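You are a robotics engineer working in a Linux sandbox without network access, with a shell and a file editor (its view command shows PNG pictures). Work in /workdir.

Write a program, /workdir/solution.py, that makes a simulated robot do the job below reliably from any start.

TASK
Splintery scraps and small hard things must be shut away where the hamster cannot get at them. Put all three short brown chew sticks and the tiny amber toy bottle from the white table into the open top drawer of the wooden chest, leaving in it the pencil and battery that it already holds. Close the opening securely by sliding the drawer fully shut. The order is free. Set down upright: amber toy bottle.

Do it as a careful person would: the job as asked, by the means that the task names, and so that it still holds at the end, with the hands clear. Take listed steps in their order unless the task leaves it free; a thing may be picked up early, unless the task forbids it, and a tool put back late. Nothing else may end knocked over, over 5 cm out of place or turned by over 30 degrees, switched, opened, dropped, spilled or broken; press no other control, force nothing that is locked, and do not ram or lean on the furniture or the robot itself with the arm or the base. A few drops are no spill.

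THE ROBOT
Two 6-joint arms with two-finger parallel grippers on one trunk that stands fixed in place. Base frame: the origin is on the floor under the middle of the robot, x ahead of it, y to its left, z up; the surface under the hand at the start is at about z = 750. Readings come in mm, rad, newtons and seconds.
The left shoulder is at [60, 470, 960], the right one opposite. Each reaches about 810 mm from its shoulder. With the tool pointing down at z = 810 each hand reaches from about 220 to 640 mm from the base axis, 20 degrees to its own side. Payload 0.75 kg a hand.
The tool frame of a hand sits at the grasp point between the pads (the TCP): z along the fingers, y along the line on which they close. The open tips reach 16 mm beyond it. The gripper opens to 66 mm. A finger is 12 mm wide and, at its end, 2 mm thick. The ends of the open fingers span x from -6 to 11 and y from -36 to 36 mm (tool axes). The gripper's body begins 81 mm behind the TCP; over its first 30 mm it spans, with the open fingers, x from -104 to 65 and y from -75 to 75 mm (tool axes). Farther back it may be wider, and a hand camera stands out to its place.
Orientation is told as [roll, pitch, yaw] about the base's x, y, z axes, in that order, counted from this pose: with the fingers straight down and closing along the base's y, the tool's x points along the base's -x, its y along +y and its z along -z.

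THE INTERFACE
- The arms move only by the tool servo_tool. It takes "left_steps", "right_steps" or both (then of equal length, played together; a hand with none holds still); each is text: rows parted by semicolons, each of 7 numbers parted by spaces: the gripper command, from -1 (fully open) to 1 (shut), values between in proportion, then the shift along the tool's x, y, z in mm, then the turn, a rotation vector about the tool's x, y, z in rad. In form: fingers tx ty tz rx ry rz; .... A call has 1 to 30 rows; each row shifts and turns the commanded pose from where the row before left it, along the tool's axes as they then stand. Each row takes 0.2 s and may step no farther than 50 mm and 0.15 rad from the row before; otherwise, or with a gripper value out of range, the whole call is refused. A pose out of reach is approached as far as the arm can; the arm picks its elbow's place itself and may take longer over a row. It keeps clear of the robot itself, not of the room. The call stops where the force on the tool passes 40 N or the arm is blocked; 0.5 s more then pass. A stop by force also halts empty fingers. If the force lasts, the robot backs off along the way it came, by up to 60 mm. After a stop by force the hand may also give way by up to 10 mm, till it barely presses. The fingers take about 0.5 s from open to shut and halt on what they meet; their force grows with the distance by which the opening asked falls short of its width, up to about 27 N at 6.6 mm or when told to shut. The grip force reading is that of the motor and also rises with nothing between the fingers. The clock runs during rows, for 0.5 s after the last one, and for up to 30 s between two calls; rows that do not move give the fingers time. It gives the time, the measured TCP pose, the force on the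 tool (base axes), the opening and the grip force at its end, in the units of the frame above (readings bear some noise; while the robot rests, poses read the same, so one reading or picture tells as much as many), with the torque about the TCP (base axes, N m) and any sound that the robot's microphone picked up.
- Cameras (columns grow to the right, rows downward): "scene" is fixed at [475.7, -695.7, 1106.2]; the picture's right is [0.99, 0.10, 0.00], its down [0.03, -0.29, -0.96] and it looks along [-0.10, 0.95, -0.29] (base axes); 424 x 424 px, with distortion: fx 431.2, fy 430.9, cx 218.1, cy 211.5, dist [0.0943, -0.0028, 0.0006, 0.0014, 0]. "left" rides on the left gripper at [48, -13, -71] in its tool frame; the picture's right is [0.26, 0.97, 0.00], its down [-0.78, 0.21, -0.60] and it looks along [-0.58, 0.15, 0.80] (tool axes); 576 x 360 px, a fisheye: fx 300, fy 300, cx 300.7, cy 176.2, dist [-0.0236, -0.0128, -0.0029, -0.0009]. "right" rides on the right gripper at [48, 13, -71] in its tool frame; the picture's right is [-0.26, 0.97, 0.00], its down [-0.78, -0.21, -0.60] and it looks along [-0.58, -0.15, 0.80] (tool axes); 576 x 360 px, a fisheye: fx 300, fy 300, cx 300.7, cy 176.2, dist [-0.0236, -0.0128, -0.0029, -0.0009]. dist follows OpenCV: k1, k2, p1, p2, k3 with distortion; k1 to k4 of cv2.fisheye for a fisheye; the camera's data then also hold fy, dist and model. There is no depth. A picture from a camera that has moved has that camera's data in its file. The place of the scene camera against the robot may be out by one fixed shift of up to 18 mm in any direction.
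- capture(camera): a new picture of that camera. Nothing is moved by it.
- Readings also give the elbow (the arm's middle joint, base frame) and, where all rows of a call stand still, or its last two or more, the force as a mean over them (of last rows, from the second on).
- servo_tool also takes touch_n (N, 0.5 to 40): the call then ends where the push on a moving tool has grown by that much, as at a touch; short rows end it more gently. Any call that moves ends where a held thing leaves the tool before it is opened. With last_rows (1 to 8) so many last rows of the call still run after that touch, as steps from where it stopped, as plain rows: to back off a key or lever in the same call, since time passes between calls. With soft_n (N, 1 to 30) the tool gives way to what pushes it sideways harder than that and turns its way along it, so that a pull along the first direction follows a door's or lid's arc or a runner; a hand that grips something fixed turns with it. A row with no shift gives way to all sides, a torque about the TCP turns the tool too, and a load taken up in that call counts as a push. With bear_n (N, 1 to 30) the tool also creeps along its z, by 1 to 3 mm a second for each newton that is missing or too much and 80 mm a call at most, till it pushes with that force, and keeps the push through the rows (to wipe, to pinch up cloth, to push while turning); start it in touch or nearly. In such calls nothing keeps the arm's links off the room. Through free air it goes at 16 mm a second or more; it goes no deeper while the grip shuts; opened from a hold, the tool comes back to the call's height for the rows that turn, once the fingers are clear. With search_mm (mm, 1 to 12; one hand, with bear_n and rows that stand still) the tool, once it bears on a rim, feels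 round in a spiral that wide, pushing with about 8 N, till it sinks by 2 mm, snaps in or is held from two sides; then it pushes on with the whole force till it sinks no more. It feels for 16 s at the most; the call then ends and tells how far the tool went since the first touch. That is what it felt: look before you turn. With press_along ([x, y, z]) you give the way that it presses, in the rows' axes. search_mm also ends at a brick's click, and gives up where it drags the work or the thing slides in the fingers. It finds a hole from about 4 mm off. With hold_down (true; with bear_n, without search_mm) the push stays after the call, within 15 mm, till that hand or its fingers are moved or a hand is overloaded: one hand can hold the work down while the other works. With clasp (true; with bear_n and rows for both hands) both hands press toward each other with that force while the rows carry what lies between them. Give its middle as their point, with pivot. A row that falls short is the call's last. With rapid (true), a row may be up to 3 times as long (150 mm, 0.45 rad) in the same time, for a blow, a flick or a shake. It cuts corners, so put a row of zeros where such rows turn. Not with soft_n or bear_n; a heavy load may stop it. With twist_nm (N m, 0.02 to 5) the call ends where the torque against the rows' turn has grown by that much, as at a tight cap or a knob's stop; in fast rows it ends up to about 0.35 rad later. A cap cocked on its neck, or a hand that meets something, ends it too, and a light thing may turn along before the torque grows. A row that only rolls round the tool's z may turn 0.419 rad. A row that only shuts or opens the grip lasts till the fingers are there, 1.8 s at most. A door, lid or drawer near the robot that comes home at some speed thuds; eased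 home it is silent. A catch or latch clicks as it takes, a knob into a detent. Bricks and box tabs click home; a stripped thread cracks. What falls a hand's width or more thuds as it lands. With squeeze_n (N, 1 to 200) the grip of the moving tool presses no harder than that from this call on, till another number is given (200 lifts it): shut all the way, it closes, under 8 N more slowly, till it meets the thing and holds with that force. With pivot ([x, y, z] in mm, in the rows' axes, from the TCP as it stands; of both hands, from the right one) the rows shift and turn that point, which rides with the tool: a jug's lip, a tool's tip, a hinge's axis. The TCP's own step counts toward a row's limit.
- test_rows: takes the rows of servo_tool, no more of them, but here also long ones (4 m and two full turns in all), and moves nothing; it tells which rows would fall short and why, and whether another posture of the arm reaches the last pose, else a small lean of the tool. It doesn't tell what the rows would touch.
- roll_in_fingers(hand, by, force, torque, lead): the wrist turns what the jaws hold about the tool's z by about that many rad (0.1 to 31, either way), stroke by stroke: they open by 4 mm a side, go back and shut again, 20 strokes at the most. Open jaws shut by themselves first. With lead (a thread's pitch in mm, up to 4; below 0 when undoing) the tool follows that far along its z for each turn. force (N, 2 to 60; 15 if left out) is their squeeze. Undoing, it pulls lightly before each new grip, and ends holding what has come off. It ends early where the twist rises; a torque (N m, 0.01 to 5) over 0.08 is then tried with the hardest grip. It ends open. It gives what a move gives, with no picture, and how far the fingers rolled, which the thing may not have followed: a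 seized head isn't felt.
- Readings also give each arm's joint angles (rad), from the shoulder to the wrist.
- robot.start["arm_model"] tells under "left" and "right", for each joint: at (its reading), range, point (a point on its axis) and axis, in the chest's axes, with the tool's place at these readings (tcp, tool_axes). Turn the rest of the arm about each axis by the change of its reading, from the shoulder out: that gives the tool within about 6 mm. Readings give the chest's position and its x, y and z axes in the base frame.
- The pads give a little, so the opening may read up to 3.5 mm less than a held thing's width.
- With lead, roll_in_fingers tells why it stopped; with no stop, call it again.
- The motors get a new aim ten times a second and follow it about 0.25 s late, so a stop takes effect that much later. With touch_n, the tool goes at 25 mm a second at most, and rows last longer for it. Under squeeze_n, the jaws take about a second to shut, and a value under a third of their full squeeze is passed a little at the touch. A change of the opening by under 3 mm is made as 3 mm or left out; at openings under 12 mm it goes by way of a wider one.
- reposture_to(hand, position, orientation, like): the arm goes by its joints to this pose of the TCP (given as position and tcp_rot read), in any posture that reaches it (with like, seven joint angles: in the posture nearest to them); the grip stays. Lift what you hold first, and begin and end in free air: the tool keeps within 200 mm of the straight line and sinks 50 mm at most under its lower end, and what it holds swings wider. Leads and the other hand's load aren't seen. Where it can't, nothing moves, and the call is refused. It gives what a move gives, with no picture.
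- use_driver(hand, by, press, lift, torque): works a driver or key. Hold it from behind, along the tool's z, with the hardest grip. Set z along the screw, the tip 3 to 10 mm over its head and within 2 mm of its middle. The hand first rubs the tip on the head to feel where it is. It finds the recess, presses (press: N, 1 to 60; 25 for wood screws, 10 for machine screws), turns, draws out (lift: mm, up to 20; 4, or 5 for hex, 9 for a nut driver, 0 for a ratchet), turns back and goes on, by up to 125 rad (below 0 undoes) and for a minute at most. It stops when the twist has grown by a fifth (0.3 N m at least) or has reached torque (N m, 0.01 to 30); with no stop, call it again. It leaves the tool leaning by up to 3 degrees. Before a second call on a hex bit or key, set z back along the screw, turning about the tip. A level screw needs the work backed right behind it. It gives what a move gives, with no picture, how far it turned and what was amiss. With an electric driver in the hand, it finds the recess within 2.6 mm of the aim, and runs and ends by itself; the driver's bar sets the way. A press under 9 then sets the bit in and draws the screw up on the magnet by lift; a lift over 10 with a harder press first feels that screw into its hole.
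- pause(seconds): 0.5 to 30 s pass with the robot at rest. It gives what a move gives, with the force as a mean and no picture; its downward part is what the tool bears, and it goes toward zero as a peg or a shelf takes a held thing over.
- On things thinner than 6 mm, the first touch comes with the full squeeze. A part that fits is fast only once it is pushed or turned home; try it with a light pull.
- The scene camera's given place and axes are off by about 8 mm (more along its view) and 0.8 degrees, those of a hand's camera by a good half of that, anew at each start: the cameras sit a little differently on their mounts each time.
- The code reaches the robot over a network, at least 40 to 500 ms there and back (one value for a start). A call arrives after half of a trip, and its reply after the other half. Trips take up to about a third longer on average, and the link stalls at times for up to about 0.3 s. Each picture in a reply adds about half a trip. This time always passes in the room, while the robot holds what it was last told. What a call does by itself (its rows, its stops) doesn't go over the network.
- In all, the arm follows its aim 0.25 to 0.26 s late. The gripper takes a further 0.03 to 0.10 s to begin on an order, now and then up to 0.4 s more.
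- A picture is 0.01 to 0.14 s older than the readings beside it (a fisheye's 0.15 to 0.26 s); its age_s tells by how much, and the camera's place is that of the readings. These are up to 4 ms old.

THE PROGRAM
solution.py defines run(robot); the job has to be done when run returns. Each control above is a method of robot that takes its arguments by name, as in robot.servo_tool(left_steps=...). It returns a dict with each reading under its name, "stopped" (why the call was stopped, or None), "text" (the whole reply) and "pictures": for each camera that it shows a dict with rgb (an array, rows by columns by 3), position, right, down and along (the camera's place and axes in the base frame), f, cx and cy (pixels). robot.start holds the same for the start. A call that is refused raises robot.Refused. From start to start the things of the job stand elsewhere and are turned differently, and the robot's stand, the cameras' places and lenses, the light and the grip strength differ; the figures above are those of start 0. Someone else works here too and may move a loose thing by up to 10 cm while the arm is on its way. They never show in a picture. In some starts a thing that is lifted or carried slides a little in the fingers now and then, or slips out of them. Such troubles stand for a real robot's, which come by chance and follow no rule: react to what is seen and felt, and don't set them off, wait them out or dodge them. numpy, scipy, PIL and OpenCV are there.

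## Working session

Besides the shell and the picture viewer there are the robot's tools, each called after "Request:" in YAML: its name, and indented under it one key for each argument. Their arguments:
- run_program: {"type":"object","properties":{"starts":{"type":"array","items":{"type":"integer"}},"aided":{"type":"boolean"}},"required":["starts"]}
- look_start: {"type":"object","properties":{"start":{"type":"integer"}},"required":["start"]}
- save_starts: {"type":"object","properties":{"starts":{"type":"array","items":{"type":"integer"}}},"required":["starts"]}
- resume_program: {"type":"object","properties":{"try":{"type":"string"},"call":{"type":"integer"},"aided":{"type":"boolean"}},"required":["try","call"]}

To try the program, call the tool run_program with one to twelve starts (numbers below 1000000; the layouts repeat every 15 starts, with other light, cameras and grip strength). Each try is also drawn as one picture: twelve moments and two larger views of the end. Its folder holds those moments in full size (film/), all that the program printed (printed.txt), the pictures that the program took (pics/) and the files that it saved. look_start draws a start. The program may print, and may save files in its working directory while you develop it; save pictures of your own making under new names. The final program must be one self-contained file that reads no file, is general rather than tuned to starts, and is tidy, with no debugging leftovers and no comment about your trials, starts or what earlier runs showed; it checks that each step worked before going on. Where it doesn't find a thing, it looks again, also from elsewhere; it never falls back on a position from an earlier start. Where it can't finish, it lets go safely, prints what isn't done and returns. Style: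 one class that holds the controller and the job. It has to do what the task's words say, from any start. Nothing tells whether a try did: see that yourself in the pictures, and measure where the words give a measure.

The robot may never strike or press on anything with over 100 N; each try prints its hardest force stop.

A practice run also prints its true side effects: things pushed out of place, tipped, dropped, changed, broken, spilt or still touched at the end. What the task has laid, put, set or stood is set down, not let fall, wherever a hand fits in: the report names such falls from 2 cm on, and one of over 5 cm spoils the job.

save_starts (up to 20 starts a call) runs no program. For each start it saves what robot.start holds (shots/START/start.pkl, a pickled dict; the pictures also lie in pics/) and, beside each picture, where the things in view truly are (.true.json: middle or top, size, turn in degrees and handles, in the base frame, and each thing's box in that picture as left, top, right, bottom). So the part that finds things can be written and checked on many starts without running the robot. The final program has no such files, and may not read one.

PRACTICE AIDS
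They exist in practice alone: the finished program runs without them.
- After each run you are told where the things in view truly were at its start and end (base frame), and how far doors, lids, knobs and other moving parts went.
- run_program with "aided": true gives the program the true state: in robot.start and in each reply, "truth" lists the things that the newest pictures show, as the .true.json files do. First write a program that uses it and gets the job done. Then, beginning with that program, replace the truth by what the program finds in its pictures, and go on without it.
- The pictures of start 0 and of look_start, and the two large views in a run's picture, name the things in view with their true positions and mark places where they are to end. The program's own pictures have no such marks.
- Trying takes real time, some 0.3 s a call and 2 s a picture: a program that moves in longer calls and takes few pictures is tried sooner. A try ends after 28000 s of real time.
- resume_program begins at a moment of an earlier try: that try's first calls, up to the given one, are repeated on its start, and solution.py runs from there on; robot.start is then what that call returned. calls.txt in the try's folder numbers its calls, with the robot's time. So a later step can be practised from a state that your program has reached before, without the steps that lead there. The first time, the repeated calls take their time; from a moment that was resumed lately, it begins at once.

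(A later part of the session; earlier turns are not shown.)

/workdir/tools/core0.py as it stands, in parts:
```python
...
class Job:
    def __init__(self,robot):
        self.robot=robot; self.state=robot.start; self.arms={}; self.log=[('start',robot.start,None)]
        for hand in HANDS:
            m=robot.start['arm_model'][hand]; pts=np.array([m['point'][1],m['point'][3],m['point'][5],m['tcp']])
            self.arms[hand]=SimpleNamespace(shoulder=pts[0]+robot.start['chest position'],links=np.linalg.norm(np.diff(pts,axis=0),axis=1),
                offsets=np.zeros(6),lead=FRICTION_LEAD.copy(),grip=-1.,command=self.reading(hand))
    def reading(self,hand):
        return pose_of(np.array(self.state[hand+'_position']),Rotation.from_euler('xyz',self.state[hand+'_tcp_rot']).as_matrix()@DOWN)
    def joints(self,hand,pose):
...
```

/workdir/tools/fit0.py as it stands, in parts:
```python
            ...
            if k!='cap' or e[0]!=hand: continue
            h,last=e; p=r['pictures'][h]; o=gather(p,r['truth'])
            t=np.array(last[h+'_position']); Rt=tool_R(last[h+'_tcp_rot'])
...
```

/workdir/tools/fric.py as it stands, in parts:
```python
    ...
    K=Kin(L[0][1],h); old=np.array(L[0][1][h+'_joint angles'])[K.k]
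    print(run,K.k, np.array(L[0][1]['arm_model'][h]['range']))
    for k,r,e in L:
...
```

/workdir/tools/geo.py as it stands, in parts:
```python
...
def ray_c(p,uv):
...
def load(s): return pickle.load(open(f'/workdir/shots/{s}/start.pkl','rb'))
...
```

View /workdir/view/m.png

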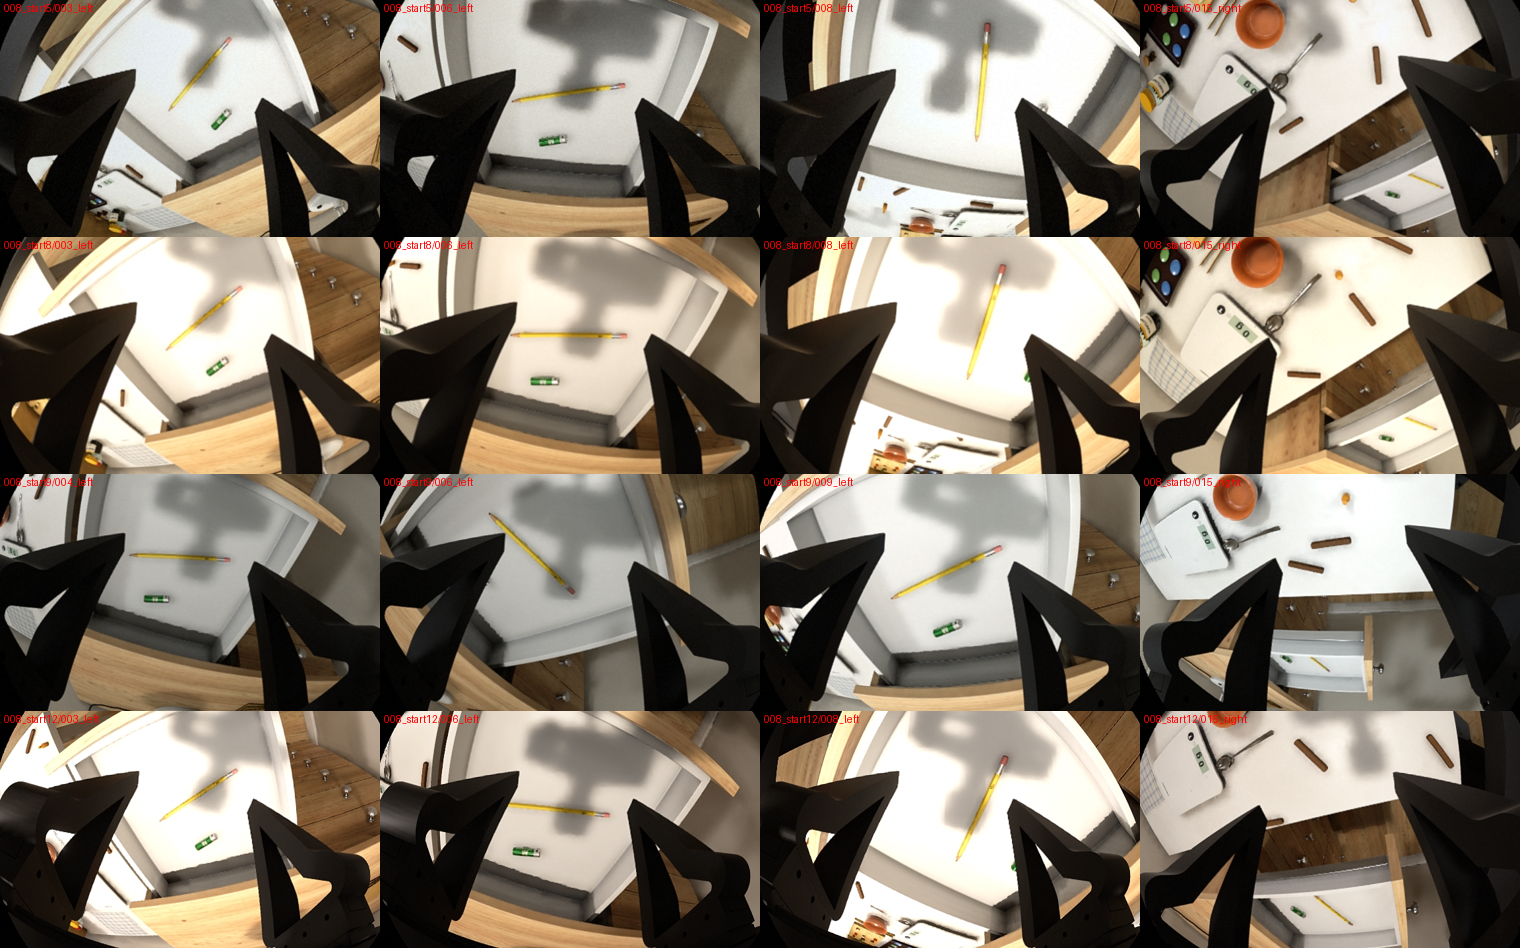

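```bash
mkdir -p /workdir/src && cd /workdir && cat > src/a_head.py <<'E'
"""Puts the chew sticks and the toy bottle into the open drawer and slides it shut.

Lengths are in mm and angles in rad, in the base frame unless told otherwise.
A frame is a pair (position, axes); the axes are the columns of a matrix.
"""
import itertools
from types import SimpleNamespace

import cv2
import numpy as np
from scipy.spatial.transform import Rotation

HANDS = ("left", "right")
WANTED = {"bottle": 1, "stick": 3}

# The room. The drawer's own frame lies at the middle of its front face, x pointing inward.
LEVELS = {"table": 750.0, "drawer": 790.0}
PANEL_TOP, RIM_TOP, CHEST_TOP, STAND_TOP = 874.0, 848.0, 898.0, 895.0
STAND_FRONT = 150.0
PANEL_THICKNESS, PANEL_HALF_WIDTH = 18.0, 192.0
INSIDE_FRONT, INSIDE_HALF_WIDTH, WALL = 31.0, 150.0, 12.0
CHEST_OVERHANG, CHEST_HALF_WIDTH = 13.0, 206.0

# The map on which pictures are laid out.
CELL = 2.0
GRID = np.stack(np.meshgrid(np.arange(60, 900, CELL), np.arange(-700, 760, CELL), indexing="ij"), -1)

# The arms.
DOWN = np.diag([-1.0, 1.0, -1.0])
FLANGE = np.array([[0.0, 0, 1], [0, 1, 0], [-1, 0, 0]])
TIP = 16.0
WIDE = 66.0
FRICTION_LAG = np.array([3, 17, 9, 4, 7, 7]) / 1000
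# What is unknown of an arm: its six joint offsets, its camera's shift and its camera's turn.
ARM_SPREAD = np.r_[np.radians([1.5, 1, 1, 3, 2, 1.5]), [4] * 3, np.radians([0.6] * 3)]
ARM_DRIFT = np.r_[[0.001] * 6, [0] * 6]


def rotation(vector):
    vector = np.asarray(vector, float)
    return Rotation.from_rotvec(vector.reshape(-1, 3)).as_matrix().reshape(vector.shape + (3,))


def about(axis, angle):
    return rotation(np.multiply.outer(angle, np.eye(3)[axis]))


def transposed(axes):
    return np.swapaxes(axes, -1, -2)


def placed(points, pose, height=0.0):
    """Points of a body that stands at pose (x, y, yaw) on the given height."""
    return np.asarray(points) @ about(2, pose[2]).T + [pose[0], pose[1], height]


def prism(rings, sides):
    """Corners of a body of revolution about z, from pairs of radius and height."""
    turn = (np.arange(sides) + 0.5) * 2 * np.pi / sides
    return np.vstack([np.c_[r * np.cos(turn), r * np.sin(turn), np.full(sides, z)] for r, z in rings])


def laid(points, radius):
    """An upright body laid along x, resting on its side."""
    return (points - [0, 0, np.ptp(points[:, 2]) / 2]) @ about(1, np.pi / 2).T + [0, 0, radius]


# For each shape: its corners, and the points by which the estimate follows it.
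BOTTLE = prism([(5.7, 0), (6, 18), (2.7, 33)], 16)
SHAPES = {
    "stick": (laid(prism([(5.9, 0), (5.9, 70)], 8), 5.5), np.array([[-35, 0, 5.5], [35, 0, 5.5]])),
    "bottle": (BOTTLE, np.array([[0, 0, 12.0]])),
    "fallen bottle": (laid(BOTTLE, 6), np.array([[-16.5, 0, 6], [16.5, 0, 6]])),
}


def finger_points(opening, side):
    """Points on one finger, in the tool frame."""
    return np.array([[x * min(4 + 0.45 * s, 30), side * (opening / 2 + y * min(2 + 0.55 * s, 33)), TIP - s]
                     for s in (0, 6, 14, 24, 36, 48, 58, 70, 84) for x in (-1, 0, 1) for y in (0, 1)])


def project(lens, points):
    """Pixels of points that are given in a fisheye camera's frame."""
    radius = np.hypot(points[..., 0], points[..., 1]) + 1e-9
    angle = np.minimum(np.arctan2(radius, points[..., 2]), 1.4)
    scale = angle * np.polyval(np.r_[lens["dist"][::-1], 1], angle ** 2) / radius
    return points[..., :2] * scale[..., None] * [lens["f"], lens["fy"]] + [lens["cx"], lens["cy"]]


def pixels_of(view, points):
    return project(view.lens, (points - view.position) @ view.axes)


def sampled(image, pixels):
    """The image's values at a table of pixels; zero outside it."""
    return cv2.remap(np.asarray(image, np.float32), pixels.astype(np.float32), None, cv2.INTER_LINEAR)


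def cell_of(point):
    index = np.rint((np.asarray(point)[..., :2] - GRID[0, 0]) / CELL).astype(int)
    return tuple(np.moveaxis(np.clip(index, 0, np.subtract(GRID.shape[:2], 1)), -1, 0))


def mean_along(layer, lines, yaw):
    """For each cell, the layer's mean along lines (x0, y0, x1, y1) that are turned by yaw about it."""
    ends = np.reshape(lines, (-1, 2)) @ about(2, yaw)[:2, :2].T / CELL
    half = int(np.abs(ends).max()) + 2
    kernel = np.zeros((2 * half + 1,) * 2, np.float32)
    for start, end in ends.reshape(-1, 2, 2):
        index = np.rint(np.linspace(start, end, int(2 * np.linalg.norm(end - start)) + 1)).astype(int) + half
        np.add.at(kernel, tuple(index.T), 1)
    return cv2.filter2D(layer, -1, kernel / kernel.sum(), borderType=cv2.BORDER_CONSTANT)


def outline_of(corners):
    return [np.r_[a, b] for a, b in zip(corners, np.roll(corners, 1, axis=0))]


def slopes(function, values, free):
    """A function's value and its derivatives by the free ones of its arguments."""
    value = function(values)
    jacobian = np.zeros((len(value), len(values)))
    for index in free:
        nudged = values.copy()
        nudged[index] += 1e-4
        jacobian[:, index] = (function(nudged) - value) / 1e-4
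    return value, jacobian


def updated(estimate, misfit, free, noise):
    """One iterated Kalman update of (values, covariance), and how surprising the measurement was."""
    prior, covariance = estimate
    values = prior
    for _ in range(3):
        error, jacobian = slopes(misfit, values, free)
        innovation = jacobian @ (values - prior) - error
        weight = np.linalg.inv(jacobian @ covariance @ jacobian.T + noise ** 2 * np.eye(len(error)))
        gain = covariance @ jacobian.T @ weight
        values = prior + gain @ innovation
    covariance = covariance - gain @ jacobian @ covariance
    return (values, (covariance + covariance.T) / 2), innovation @ weight @ innovation


E
cat > src/b_arm.py <<'E'
class Job:
    """The controller of both arms and the job that they do."""

    def __init__(self, robot):
        self.robot = robot
        self.readings = robot.start
        self.arms = {hand: self.describe_arm(hand) for hand in HANDS}
        self.estimate = (np.zeros(24), np.diag(np.tile(ARM_SPREAD, 2) ** 2))
        self.things = []
        self.drawer = None
        self.clear = {level: np.zeros(GRID.shape[:2], bool) for level in LEVELS}

    # Kinematics. Joints: heading, rise, elbow bend, forearm roll, wrist pitch, tool roll.

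    def describe_arm(self, hand):
        start = self.robot.start
        model = start["arm_model"][hand]
        points = np.array([model["point"][1], model["point"][3], model["point"][5], model["tcp"]])
        position, axes = self.read_frame(hand)
        picture = start["pictures"][hand]
        return SimpleNamespace(
            shoulder=points[0] + start["chest position"],
            links=np.linalg.norm(np.diff(points, axis=0), axis=1),
            mount=((picture["position"] - position) @ axes, axes.T @ self.picture_axes(picture)),
            errors=np.arange(12) + 12 * HANDS.index(hand),
            command=(position, axes), ways=np.zeros(6), opening=WIDE, darkest=None)

    @staticmethod
    def picture_axes(picture):
        return np.array([picture["right"], picture["down"], picture["along"]]).T

    def read_frame(self, hand):
        turn = Rotation.from_euler("xyz", self.readings[hand + "_tcp_rot"]).as_matrix()
        return np.array(self.readings[hand + "_position"]), turn @ DOWN

    def joints_for(self, hand, position, axes):
        arm = self.arms[hand]
        upper, fore, tool = arm.links
        x, y, z = np.moveaxis(position - tool * axes[..., 2] - arm.shoulder, -1, 0)
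        bend = np.arccos(np.clip((x * x + y * y + z * z - upper ** 2 - fore ** 2) / (2 * upper * fore), -1, 1))
        heading = np.arctan2(y, x)
        rise = np.arctan2(z, np.hypot(x, y)) + np.arctan2(fore * np.sin(bend), upper + fore * np.cos(bend))
        wrist = transposed(about(2, heading) @ about(1, bend - rise)) @ axes @ FLANGE.T
        return np.stack([heading, rise, bend, np.arctan2(wrist[..., 1, 0], -wrist[..., 2, 0]),
                         np.arccos(np.clip(wrist[..., 0, 0], -1, 1)),
                         np.arctan2(wrist[..., 0, 1], wrist[..., 0, 2])], -1)

    def frame_at(self, hand, joints):
        arm = self.arms[hand]
        upper = about(2, joints[..., 0]) @ about(1, -joints[..., 1])
        fore = upper @ about(1, joints[..., 2])
        axes = fore @ about(0, joints[..., 3]) @ about(1, joints[..., 4]) @ about(0, joints[..., 5]) @ FLANGE
        return arm.shoulder + np.stack([upper[..., 0], fore[..., 0], axes[..., 2]], -1) @ arm.links, axes

    def mount(self, hand, values):
        """The camera's frame in the tool frame."""
        arm = self.arms[hand]
        errors = values[arm.errors]
        return arm.mount[0] + errors[6:9], rotation(errors[9:]) @ arm.mount[1]

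    def camera(self, view, values):
        """Where the camera of a view truly was, if the arms' errors are these values."""
        position, axes = self.frame_at(view.hand, view.joints + values[self.arms[view.hand].errors[:6]])
        shift, turn = self.mount(view.hand, values)
        return position + axes @ shift, axes @ turn

E
cat > src/c_see.py <<'E'
    # Seeing.

    def view_of(self, hand, picture):
        """A hand camera's picture, white-balanced and sorted into what each pixel shows."""
        arm = self.arms[hand]
        axes = self.picture_axes(picture) @ np.linalg.inv(arm.mount[1])
        view = SimpleNamespace(hand=hand, lens=picture,
                               joints=self.joints_for(hand, picture["position"] - axes @ arm.mount[0], axes))
        image = cv2.GaussianBlur(picture["rgb"].astype(np.float32), (0, 0), 0.7)
        low, high = image.min(2), image.max(2)
        bright = np.percentile(low, 95)
        white = (low > 0.55 * bright) & (high < 250) & (low > 0.6 * high)
        if white.sum() > 500:
            cast = np.median(image[white], axis=0)
            image *= cast.mean() / cast
        red, green, view.blue = image.transpose(2, 0, 1)
        low, high = image.min(2), image.max(2)
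        hue = (green - view.blue) / np.maximum(red - view.blue, 1)
        view.warmth = (red - view.blue) / (red + view.blue + 20)
        view.brown = (view.warmth > 0.2) & (hue > 0.3) & (hue < 0.72)
        view.plain = (high - low < 0.13 * (high + low + 20)) & (low > 0.17 * bright)
        view.black = (high < 0.25 * bright) & (view.warmth < 0.22)
        view.hue = hue
        return view

    def mask_fingers(self, view):
        shift, turn = self.mount(view.hand, self.estimate[0])
        hidden = np.zeros(view.blue.shape, np.uint8)
        for side in (-1, 1):
            pixels = project(view.lens, (finger_points(self.arms[view.hand].opening, side) - shift) @ turn)
            cv2.fillConvexPoly(hidden, cv2.convexHull(pixels.astype(np.int32)), 1)
        near = cv2.dilate(hidden, np.ones((31, 31))) > 0
        hidden = (hidden > 0) | near & view.black
        view.open = cv2.dilate(hidden.astype(np.uint8), np.ones((5, 5))) == 0

    def laid_out(self, view, height, *images):
        """Images as they lie on the map at a height; the first result tells where the view reaches."""
        points = np.dstack([GRID, np.full(GRID.shape[:2], height)])
        pixels = pixels_of(view, points)
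        seen = sampled(view.open, pixels) > 0.99
        seen &= np.linalg.norm(GRID - view.position[:2], axis=2) < 1.6 * (view.position[2] - height)
        return [seen] + [sampled(image, pixels) for image in images]

    def outline(self, view, corners):
        """Weights that mix a convex body's corners into points along its outline, and the outward normals."""
        pixels = pixels_of(view, corners)
        rays = corners - view.position
        flat = rays / (rays @ rays.mean(0))[:, None] @ np.linalg.svd(rays.mean(0)[None])[2][1:].T
        ring = cv2.convexHull((1e5 * flat).astype(np.float32), returnPoints=False)[:, 0]
        ring = np.r_[ring, ring[0]]
        way = np.r_[0, np.cumsum(np.linalg.norm(np.diff(pixels[ring], axis=0), axis=1))]
        step, part = np.divmod(np.interp((np.arange(56) + 0.5) / 56 * way[-1], way, np.arange(len(ring))), 1)
        first, second = (np.eye(len(corners))[ring[step.astype(int) + k]] for k in (0, 1))
        mix = first + part[:, None] * (second - first)
        on_edge = pixels_of(view, mix @ corners)
        normals = (pixels_of(view, (mix + 0.01 * (second - first)) @ corners) - on_edge) @ [[0, 1], [-1, 0]]
        normals *= np.sign(np.sum(normals * (on_edge - on_edge.mean(0)), axis=1))[:, None]
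        return mix, normals / (np.linalg.norm(normals, axis=1, keepdims=True) + 1e-12)

    def edges(self, view, pixels, normals, reach):
        """How far along the normals the picture turns from brown to plain, and where it does so at all."""
        steps = np.arange(-np.ceil(reach) - 3, np.ceil(reach) + 3.1, 0.5)
        line = pixels[:, None] + steps[:, None] * normals[:, None]
        blue, warmth, free = (sampled(image, line) for image in (view.blue, view.warmth, view.open))
        rise = (blue[:, 8:-4] - blue[:, 4:-8]) / (blue[:, 8:-4] + blue[:, 4:-8] + 40)
        score = rise * np.clip((warmth[:, 2:-10] - warmth[:, 12:] - 0.05) / 0.15, 0, 1) * (free[:, 12:] > 0.99)
        best = score.argmax(1)
        near = score ** 2 * (np.abs(np.arange(score.shape[1]) - best[:, None]) <= 2) + 1e-12
        return near @ steps[6:-6] / near.sum(1), score.max(1) > 0.06

    def fit_shape(self, view, shape, level, guess):
        """Fits a shape's outline to the picture, beginning at guess (x, y, yaw)."""
        corners, keys = SHAPES[shape]
        ray = placed(keys.mean(0), guess, LEVELS[level]) - view.position
        scale = view.lens["f"] / np.linalg.norm(ray)

        def body(points, values):
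            return placed(points, values, LEVELS[level]) + values[3] * ray

        values = np.r_[guess, 0, 0]
        spread = np.diag([20, 20, 0.5, 0.12, 0.7]) ** 2
        for reach in (7, 5, 3, 2, 2):
            mix, normals = self.outline(view, body(corners, values))
            pixels = pixels_of(view, body(mix @ corners, values))
            offsets, found = self.edges(view, pixels, normals, max(reach * scale, 2.5))
            tolerance = max(1.0, 0.8 * scale)
            trust = found / np.hypot(1, (offsets - values[4]) / (tolerance * max(reach - 1, 1)))

            def misfit(trial):
                moved = pixels_of(view, body(mix @ corners, trial)) - pixels
                return trust * (np.sum(moved * normals, axis=1) + trial[4] - offsets)

            good = found & (np.abs(offsets - values[4]) < tolerance)
            values = updated((np.r_[values[:3], 0, 0], spread), misfit, range(5), 0.8)[0][0]
        along = (mix @ corners)[:, 0]
        ends = min(found[along < along.min() + 3].mean(), found[along > along.max() - 3].mean())
        inner = pixels_of(view, body(0.6 * corners + 0.4 * keys.mean(0), values))[None]
        centre = body(keys.mean(0), values) - view.position
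        return SimpleNamespace(
            shape=shape, level=level, pixels=pixels_of(view, body(keys, values)), noise=0.5 + 0.3 * scale,
            pose=np.r_[(view.position + centre * ray[2] / centre[2])[:2], values[2]],
            quality=good.mean(), ends=ends, size=values[3], grown=values[4],
            hue=np.median(sampled(view.hue, inner)), warmth=np.median(sampled(view.warmth, inner)))

    def sightings(self, view, level, brown, plain):
        """The sticks and bottles that a view shows on a level."""
        frame = outline_of([[-47, -15], [47, -15], [47, 15], [-47, 15]])
        templates = {
            "stick": ([[-28, -2, 28, -2], [-28, 2, 28, 2]], frame, np.arange(18) * np.pi / 18),
            "bottle": (outline_of(prism([(3, 0)], 6)[:, :2]), outline_of(prism([(22, 0)], 12)[:, :2]), [0.0]),
        }
        found = []
        for kind, (core, surround, yaws) in templates.items():
            scores = np.array([mean_along(brown, core, yaw) + mean_along(plain, surround, yaw) - 1 for yaw in yaws])
            best = cv2.GaussianBlur(scores.max(0), (0, 0), 1)
            for peak in zip(*np.nonzero((best > 0.55) & (best == cv2.dilate(best, np.ones((15, 15)))))):
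                fits = [self.fit_shape(view, kind, level, np.r_[GRID[peak], yaws[scores[:, peak[0], peak[1]].argmax()]])]
                fit = max(fits, key=lambda fit: fit.quality)
                fit.score = best[peak]
                if not any(np.linalg.norm(fit.pose[:2] - other.pose[:2]) < 10 for other in found):
                    found.append(fit)
        return found

E
cat > tools/replay.py <<'E'
import sys,types,pickle,glob,time,json; sys.path.insert(0,'/workdir/tools')
import numpy as np, cv2
np.set_printoptions(precision=1,suppress=True,linewidth=200)
def build(*parts):
    m=types.ModuleType('sol'); src=''.join(open(f).read() for p in parts for f in sorted(glob.glob(f'/workdir/src/{p}_*.py')))
    open('/tmp/sol_built.py','w').write(src); exec(compile(src,'/tmp/sol_built.py','exec'),m.__dict__); return m
def caps(run):
    L=pickle.load(open(f'/workdir/runs/{run}/log.pkl','rb'))
    return L[0][1],[(e[0],r['pictures'][e[0]],r.get('truth'),e[1]) for k,r,e in L if k=='cap' and e[0]!='scene']
E
cat > tools/t1.py <<'E'
from replay import *
S=build('a','b','c'); ims=[]
for run in sys.argv[1:]:
    st,C=caps(run); j=S.Job(types.SimpleNamespace(start=st))
    for n,(h,p,T,last) in enumerate(C):
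        if last[h+'_opening']<60: continue
        t0=time.time(); v=j.view_of(h,p); v.position,v.axes=j.camera(v,j.estimate[0]); j.mask_fingers(v)
        seen,br,pl=j.laid_out(v,756,v.brown,v.plain); F=j.sightings(v,'table',br*seen,pl*seen)
        im=p['rgb'].copy(); im[~v.open]=im[~v.open]//2+np.uint8([0,0,90])
        for f in F:
            for u in f.pixels: cv2.circle(im,tuple(u.round().astype(int).tolist()),2,(0,255,0) if f.quality>.6 else (255,0,0),-1)
        print(run,n,h[0],'%.1fs'%(time.time()-t0),' | '.join('%s %s s%.2f q%.2f e%.1f z%.2f g%.1f h%.2f w%.2f'%(f.shape[0],f.pose[:2].round(),f.score,f.quality,f.ends,f.size,f.grown,f.hue,f.warmth) for f in F))
        ims.append(im)
ims=ims[3:15]; ims+=[0*ims[0]]*(-len(ims)%3)
cv2.imwrite('/workdir/view/m.png',cv2.resize(np.vstack([np.hstack(ims[i:i+3]) for i in range(0,len(ims),3)]),None,fx=.8,fy=.8,interpolation=cv2.INTER_AREA)[...,::-1])
E
cd tools && python3 t1.py 008_start8
```

```text
008_start8 0 l 0.5s s [ 620. -188.] s0.57 q1.00 e1.0 z0.11 g-0.4 h0.47 w0.29 | b [ 283. -101.] s0.58 q0.25 e0.0 z-0.11 g0.5 h0.54 w0.14 | b [ 786. -158.] s0.66 q0.45 e0.3 z-0.36 g1.1 h0.55 w0.22
008_start8 1 l 0.5s s [ 445. -228.] s0.90 q1.00 e1.0 z0.12 g-0.0 h0.45 w0.32 | b [ 438. -301.] s0.58 q0.45 e0.3 z-0.03 g-0.3 h0.49 w0.37 | b [ 445. -248.] s0.85 q0.29 e0.5 z0.02 g0.2 h0.41 w0.15 | b [ 443. -200.] s0.87 q0.30 e0.8 z0.27 g-0.1 h0.45 w0.32
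008_start8 2 l 0.4s s [280. 104.] s0.76 q0.75 e0.0 z-0.36 g0.8 h0.53 w0.21 | b [285.  75.] s0.66 q0.21 e0.5 z0.12 g0.3 h0.52 w0.21
008_start8 3 l 0.5s s [ 343. -288.] s0.94 q1.00 e1.0 z0.12 g0.0 h0.46 w0.33 | s [ 449. -322.] s0.65 q0.52 e0.0 z0.09 g-1.1 h0.52 w0.32 | s [ 447. -226.] s0.94 q1.00 e1.0 z0.10 g0.0 h0.45 w0.37 | b [ 332. -262.] s0.88 q0.27 e1.0 z0.44 g-1.4 h0.45 w0.31 | b [ 356. -310.] s0.86 q0.18 e0.4 z-0.01 g0.1 h-25.67 w-0.07 | b [ 438. -297.] s0.90 q0.95 e1.0 z0.11 g-0.6 h0.52 w0.61 | b [ 445. -249.] s0.87 q0.12 e0.5 z0.09 g0.1 h0.43 w0.22 | b [ 444. -203.] s0.88 q0.30 e0.6 z0.48 g-1.6 h0.45 w0.37 | b [ 600. -171.] s0.85 q0.32 e1.0 z0.41 g-1.2 h0.46 w0.38
008_start8 4 r 0.5s s [ 453. -235.] s0.90 q1.00 e1.0 z0.03 g-0.5 h0.46 w0.37 | s [ 514. -380.] s0.62 q0.12 e0.0 z0.03 g-0.1 h0.38 w0.51 | s [ 561. -393.] s0.62 q0.61 e0.6 z0.27 g2.3 h0.37 w0.61 | s [ 572. -420.] s0.62 q0.07 e0.8 z0.08 g-0.1 h0.36 w0.59 | s [ 635. -185.] s0.91 q1.00 e1.0 z0.01 g0.0 h0.46 w0.40 | b [ 339. -289.] s0.76 q0.20 e1.0 z-0.34 g0.1 h0.46 w0.37 | b [ 448. -308.] s0.93 q1.00 e1.0 z0.11 g-0.3 h0.61 w0.48 | b [ 451. -252.] s0.83 q0.21 e0.9 z-0.01 g0.1 h0.46 w0.35 | b [ 451. -216.] s0.85 q0.46 e0.9 z0.00 g0.0 h0.45 w0.37 | b [ 590. -524.] s0.59 q0.43 e0.5 z0.35 g-1.3 h0.64 w0.29 | b [ 617. -164.] s0.86 q0.27 e0.1 z-0.08 g0.6 h-2.74 w-0.02 | b [ 659. -197.] s0.85 q0.11 e0.2 z-0.15 g1.0 h-3.01 w-0.03
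008_start8 5 r 0.5s s [ 454. -232.] s0.96 q1.00 e1.0 z-0.01 g-0.4 h0.46 w0.43 | s [ 575. -408.] s0.56 q0.54 e0.8 z0.40 g1.8 h0.36 w0.62 | b [ 364. -321.] s0.86 q0.36 e0.8 z0.11 g0.2 h0.47 w0.38 | b [ 449. -308.] s0.96 q0.82 e1.0 z0.04 g-0.6 h0.52 w0.67 | b [ 452. -261.] s0.87 q0.25 e0.6 z0.34 g-0.7 h0.45 w0.42 | b [ 451. -203.] s0.87 q0.20 e0.9 z0.35 g-0.5 h0.46 w0.39 | b [ 665. -205.] s0.58 q0.23 e0.3 z0.04 g-0.4 h0.47 w0.03
008_start8 6 r 0.5s s [ 450. -234.] s0.87 q0.96 e0.7 z0.03 g-0.1 h0.47 w0.42 | s [ 487. -489.] s0.81 q0.70 e0.8 z0.12 g-0.3 h0.60 w0.42 | s [ 497. -531.] s0.59 q0.89 e0.6 z-0.02 g-1.6 h0.57 w0.44 | s [ 504. -416.] s0.60 q0.23 e0.0 z0.07 g-0.4 h0.34 w0.61 | s [ 566. -529.] s0.55 q0.95 e0.7 z0.07 g-1.2 h0.58 w0.46 | s [ 635. -182.] s0.99 q1.00 e1.0 z-0.00 g0.1 h0.47 w0.43 | b [ 446. -308.] s0.94 q0.98 e1.0 z0.25 g0.3 h0.56 w0.66 | b [ 448. -260.] s0.87 q0.27 e0.2 z0.32 g-0.8 h0.47 w0.41 | b [ 447. -220.] s0.80 q0.27 e0.5 z0.31 g-0.6 h0.47 w0.41 | b [ 466. -498.] s0.83 q0.30 e0.3 z-0.16 g0.7 h0.55 w0.04 | b [ 474. -539.] s0.62 q0.23 e0.3 z-0.07 g0.6 h0.63 w0.29 | b [ 501. -496.] s0.74 q0.21 e0.3 z-0.18 g0.8 h0.56 w0.05 | b [ 618. -161.] s0.86 q0.11 e0.0 z-0.11 g0.5 h0.63 w0.01 | b [ 664. -198.] s0.86 q0.18 e0.3 z-0.13 g0.8 h0.70 w0.01
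008_start8 7 r 0.5s s [ 449. -232.] s0.68 q0.77 e0.4 z0.01 g-0.3 h0.47 w0.42 | s [ 470. -578.] s0.59 q0.48 e0.3 z-0.18 g0.2 h0.64 w0.31 | s [ 486. -491.] s0.82 q0.61 e0.7 z0.05 g-1.6 h0.60 w0.40 | s [ 493. -533.] s0.60 q0.88 e0.6 z0.07 g-1.4 h0.57 w0.47 | s [ 637. -180.] s0.76 q0.96 e0.7 z-0.01 g0.1 h0.47 w0.44 | b [ 445. -308.] s0.96 q1.00 e1.0 z0.23 g0.6 h0.57 w0.67 | b [ 447. -263.] s0.88 q0.38 e0.2 z0.35 g0.0 h0.48 w0.41 | b [ 471. -549.] s0.62 q0.25 e0.4 z-0.31 g0.6 h0.64 w0.28 | b [ 472. -499.] s0.83 q0.16 e0.2 z-0.18 g0.6 h0.57 w0.04 | b [ 630. -167.] s0.70 q0.12 e0.0 z-0.10 g0.5 h0.62 w0.02 | b [ 665. -196.] s0.74 q0.16 e0.3 z-0.10 g0.6 h0.71 w0.02
008_start8 8 r 0.5s s [ 490. -493.] s0.57 q0.88 e0.7 z-0.04 g-0.8 h0.61 w0.45 | b [ 443. -306.] s0.98 q0.88 e1.0 z0.11 g0.7 h0.56 w0.70 | b [ 461. -497.] s0.77 q0.20 e0.2 z0.04 g0.1 h0.57 w0.12
008_start8 9 r 0.4s b [ 442. -306.] s0.99 q0.80 e1.0 z-0.06 g-1.2 h0.54 w0.68
008_start8 10 r 0.5s s [ 450. -233.] s0.94 q0.98 e1.0 z-0.01 g-0.5 h0.46 w0.44 | b [ 450. -252.] s0.88 q0.16 e0.9 z-0.08 g0.2 h0.45 w0.44 | b [ 449. -214.] s0.88 q0.23 e0.8 z-0.21 g0.6 h0.46 w0.41 | b [ 664. -202.] s0.66 q0.21 e0.0 z-0.05 g0.4 h-0.93 w-0.01
008_start8 11 r 0.5s s [ 448. -232.] s0.96 q0.98 e1.0 z-0.03 g-0.4 h0.44 w0.47 | s [ 460. -139.] s0.71 q0.66 e0.3 z0.07 g-0.3 h0.56 w0.30 | b [ 419. -136.] s0.74 q0.09 e0.0 z-0.12 g0.3 h0.58 w0.17 | b [ 444. -135.] s0.75 q0.11 e0.0 z-0.10 g0.3 h0.57 w0.15 | b [ 447. -257.] s0.89 q0.18 e0.5 z-0.08 g-0.1 h0.45 w0.46 | b [ 447. -212.] s0.87 q0.46 e0.9 z0.11 g0.2 h0.45 w0.45
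008_start8 12 r 0.5s s [ 447. -231.] s0.97 q0.98 e1.0 z-0.04 g-0.3 h0.45 w0.46 | b [ 446. -213.] s0.89 q0.55 e0.8 z0.24 g1.1 h0.45 w0.46 | b [ 445. -258.] s0.88 q0.11 e0.7 z-0.14 g-0.7 h0.46 w0.45
008_start8 13 r 0.5s s [ 346. -299.] s0.86 q0.98 e1.0 z-0.02 g-0.3 h0.46 w0.40 | s [ 455. -227.] s0.73 q0.75 e0.0 z-0.05 g0.2 h0.48 w0.43 | s [ 498. -493.] s0.67 q0.79 e0.7 z-0.04 g-0.8 h0.60 w0.40 | b [ 337. -285.] s0.84 q0.27 e0.8 z-0.03 g-0.0 h0.47 w0.39 | b [ 358. -316.] s0.87 q0.25 e0.9 z-0.20 g-0.0 h0.46 w0.39 | b [ 452. -250.] s0.87 q0.16 e0.3 z0.21 g-0.9 h0.48 w0.42 | b [ 482. -498.] s0.84 q0.25 e0.1 z-0.04 g0.4 h0.59 w0.07
008_start8 14 r 0.5s s [ 346. -302.] s0.92 q0.93 e0.4 z0.04 g0.5 h0.46 w0.41 | s [ 455. -234.] s0.55 q0.64 e0.0 z-0.19 g0.5 h0.47 w0.47 | b [ 334. -283.] s0.86 q0.09 e0.9 z-0.18 g-0.2 h0.46 w0.41 | b [ 356. -314.] s0.88 q0.29 e0.6 z-0.04 g1.0 h0.45 w0.36
008_start8 15 r 0.5s s [ 345. -302.] s0.93 q0.91 e0.4 z0.04 g0.7 h0.45 w0.37 | b [ 333. -282.] s0.85 q0.20 e0.7 z-0.06 g-1.3 h0.45 w0.40 | b [ 355. -314.] s0.86 q0.46 e0.7 z0.14 g1.5 h0.44 w0.33
008_start8 18 l 0.4s 
```

View /workdir/view/m.png

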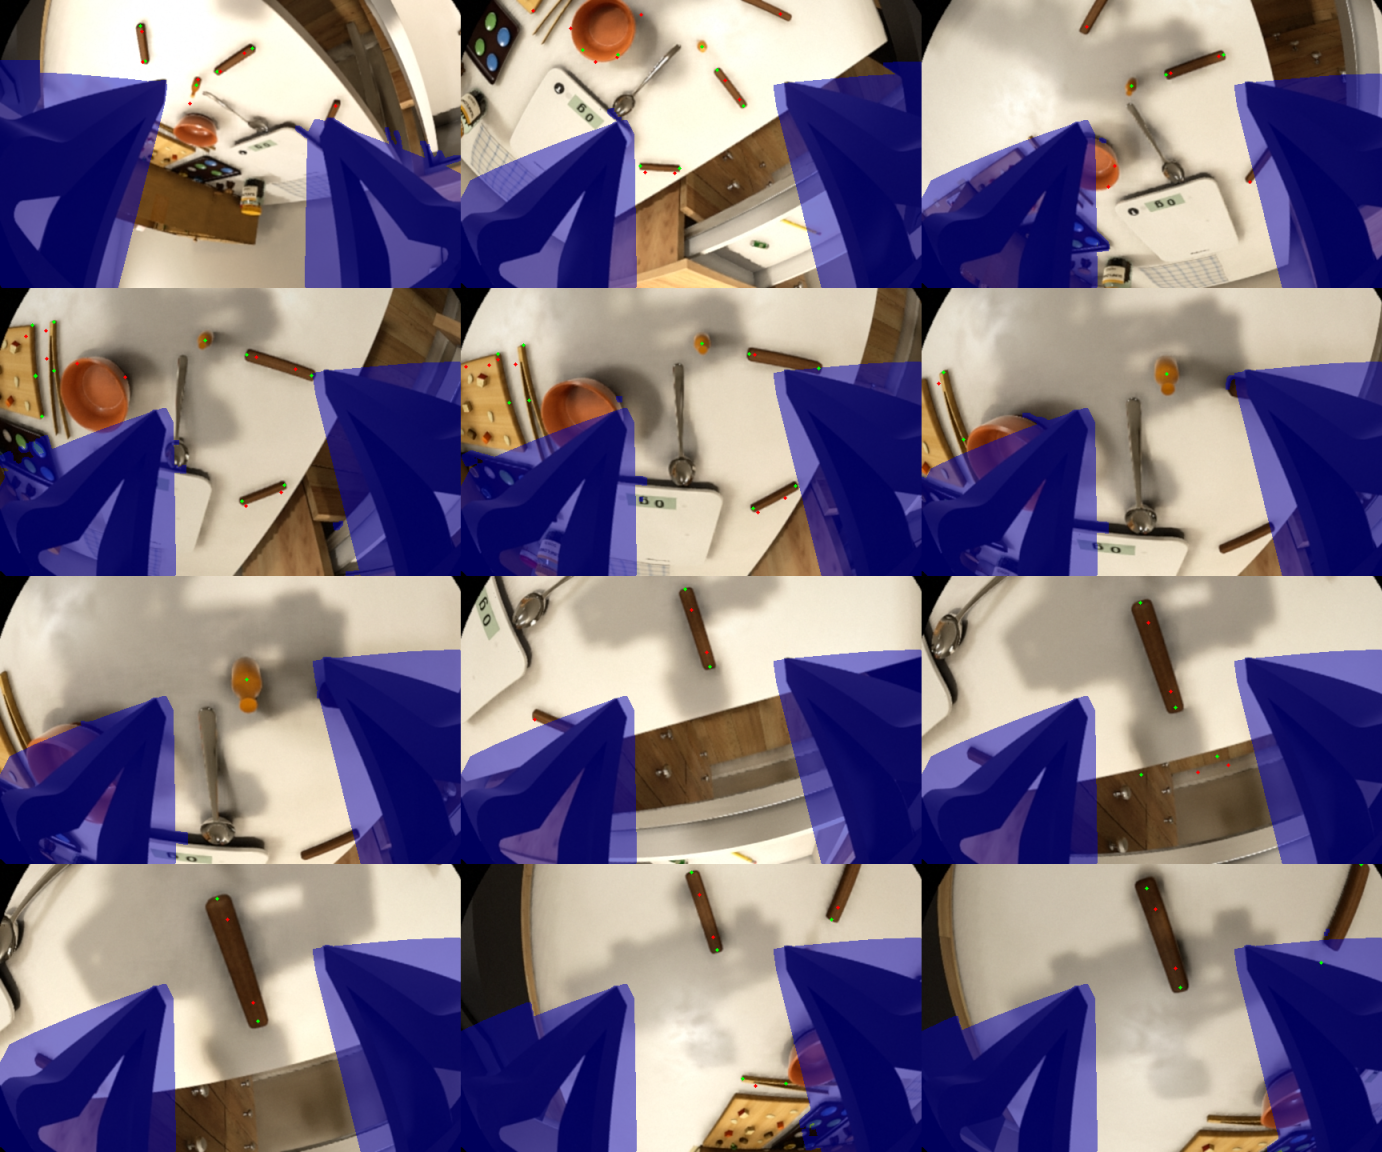

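```bash
cd /workdir/tools && cat > t2.py <<'E'
from replay import *
S=build('a','b','c'); rows=[]
for run in ['008_start0','008_start8','008_start9','008_start12']:
    st,C=caps(run); row=[]
    for hand in('left','right'):
        M=[]
        for h,p,T,last in C:
            if h!=hand or last[h+'_opening']<60: continue
            im=p['rgb'].astype(np.float32); M.append(np.minimum(im.max(2)/np.percentile(im.min(2),95),.7))
        m=np.mean(M[:3],0); g=cv2.cvtColor((m/.7*255).astype(np.uint8),cv2.COLOR_GRAY2BGR)
        g=cv2.resize(g[85:205,160:440],None,fx=2.5,fy=2.5,interpolation=cv2.INTER_CUBIC)
        k=(cv2.resize(m[85:205,160:440],None,fx=2.5,fy=2.5)<.36).astype(np.uint8)
        cv2.drawContours(g,cv2.findContours(k,cv2.RETR_LIST,cv2.CHAIN_APPROX_NONE)[0],-1,(0,0,255),1); row.append(g)
    rows.append(np.hstack(row))
cv2.imwrite('../view/m.png',np.vstack(rows[:3]))
E
python3 t2.py
```

```text
(no output)
```

View /workdir/view/m.png

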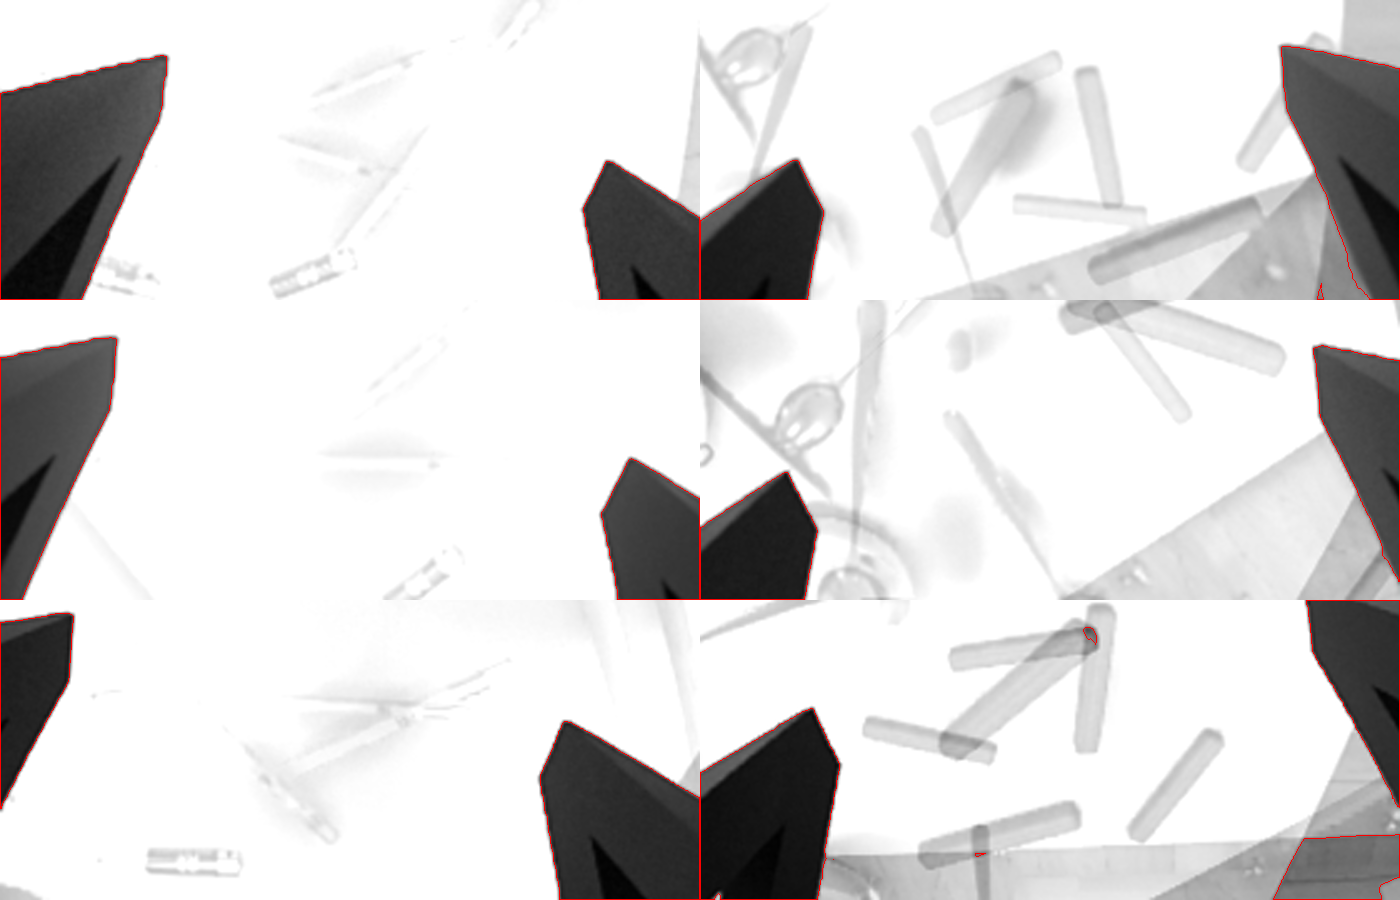

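```bash
cd /workdir/tools && cat > t3.py <<'E'
from replay import *
from geo import load,ray_c
S=build('a','b','c'); out={}
for s in range(60):
    st=load(s); j=S.Job(types.SimpleNamespace(start=st))
    for h in('left','right'):
        p=st['pictures'][h]; im=p['rgb'].astype(np.float32); m=cv2.GaussianBlur(im.max(2),(0,0),.7)/np.percentile(im.min(2),95)
        n,lab=cv2.connectedComponents(cv2.morphologyEx((m<.4).astype(np.uint8),cv2.MORPH_OPEN,np.ones((3,3))))
        sh,tu=j.arms[h].mount
        for side in(-1,1):
            e=S.project(p,(np.array([4,side*33,16])-sh)@tu); v,u=np.nonzero(lab==np.bincount(lab[250:,:80].ravel() if side<0 else lab[250:,-80:].ravel(),minlength=n)[1:].argmax()+1)
            k=np.hypot(u-e[0],v-e[1])<55; u,v=u[k],v[k]
            if not len(u): continue
            i=np.argmax(-side*.6*u-v); u,v=u[i],v[i]
            if (m[v-10:v+11,u-10:u+11]>.55).mean()<.55 or np.hypot(u-e[0],v-e[1])>45: continue
            r=tu@ray_c(p,[u,v])[0]; out.setdefault((h,side),{})[s]=sh+r*(16-sh[2])/r[2]
for k,v in out.items(): v=np.array(list(v.values())); print(k,len(v),v.mean(0),v.std(0))
for h in('left','right'):
    d=np.array([out[h,1][s]-out[h,-1][s] for s in out[h,1] if s in out[h,-1]]); print(h,len(d),d.mean(0),d.std(0))
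print(j.arms['left'].mount[0],j.arms['right'].mount[0])
E
python3 t3.py
```

```text
('left', -1) 42 [  9.1 -33.4  16. ] [3.6 4.5 0. ]
('left', 1) 38 [ 7.9 32.5 16. ] [3.5 4.  0. ]
('right', -1) 57 [  8.7 -33.6  16. ] [3.2 3.8 0. ]
('right', 1) 14 [10.7 33.8 16. ] [3.6 3.4 0. ]
left 36 [-1.2 66.   0. ] [2.6 4.9 0. ]
right 12 [ 0.5 68.4  0. ] [0.5 2.9 0. ]
[ 47.9 -14.1 -70.5] [ 47.4  13.3 -70.5]
```

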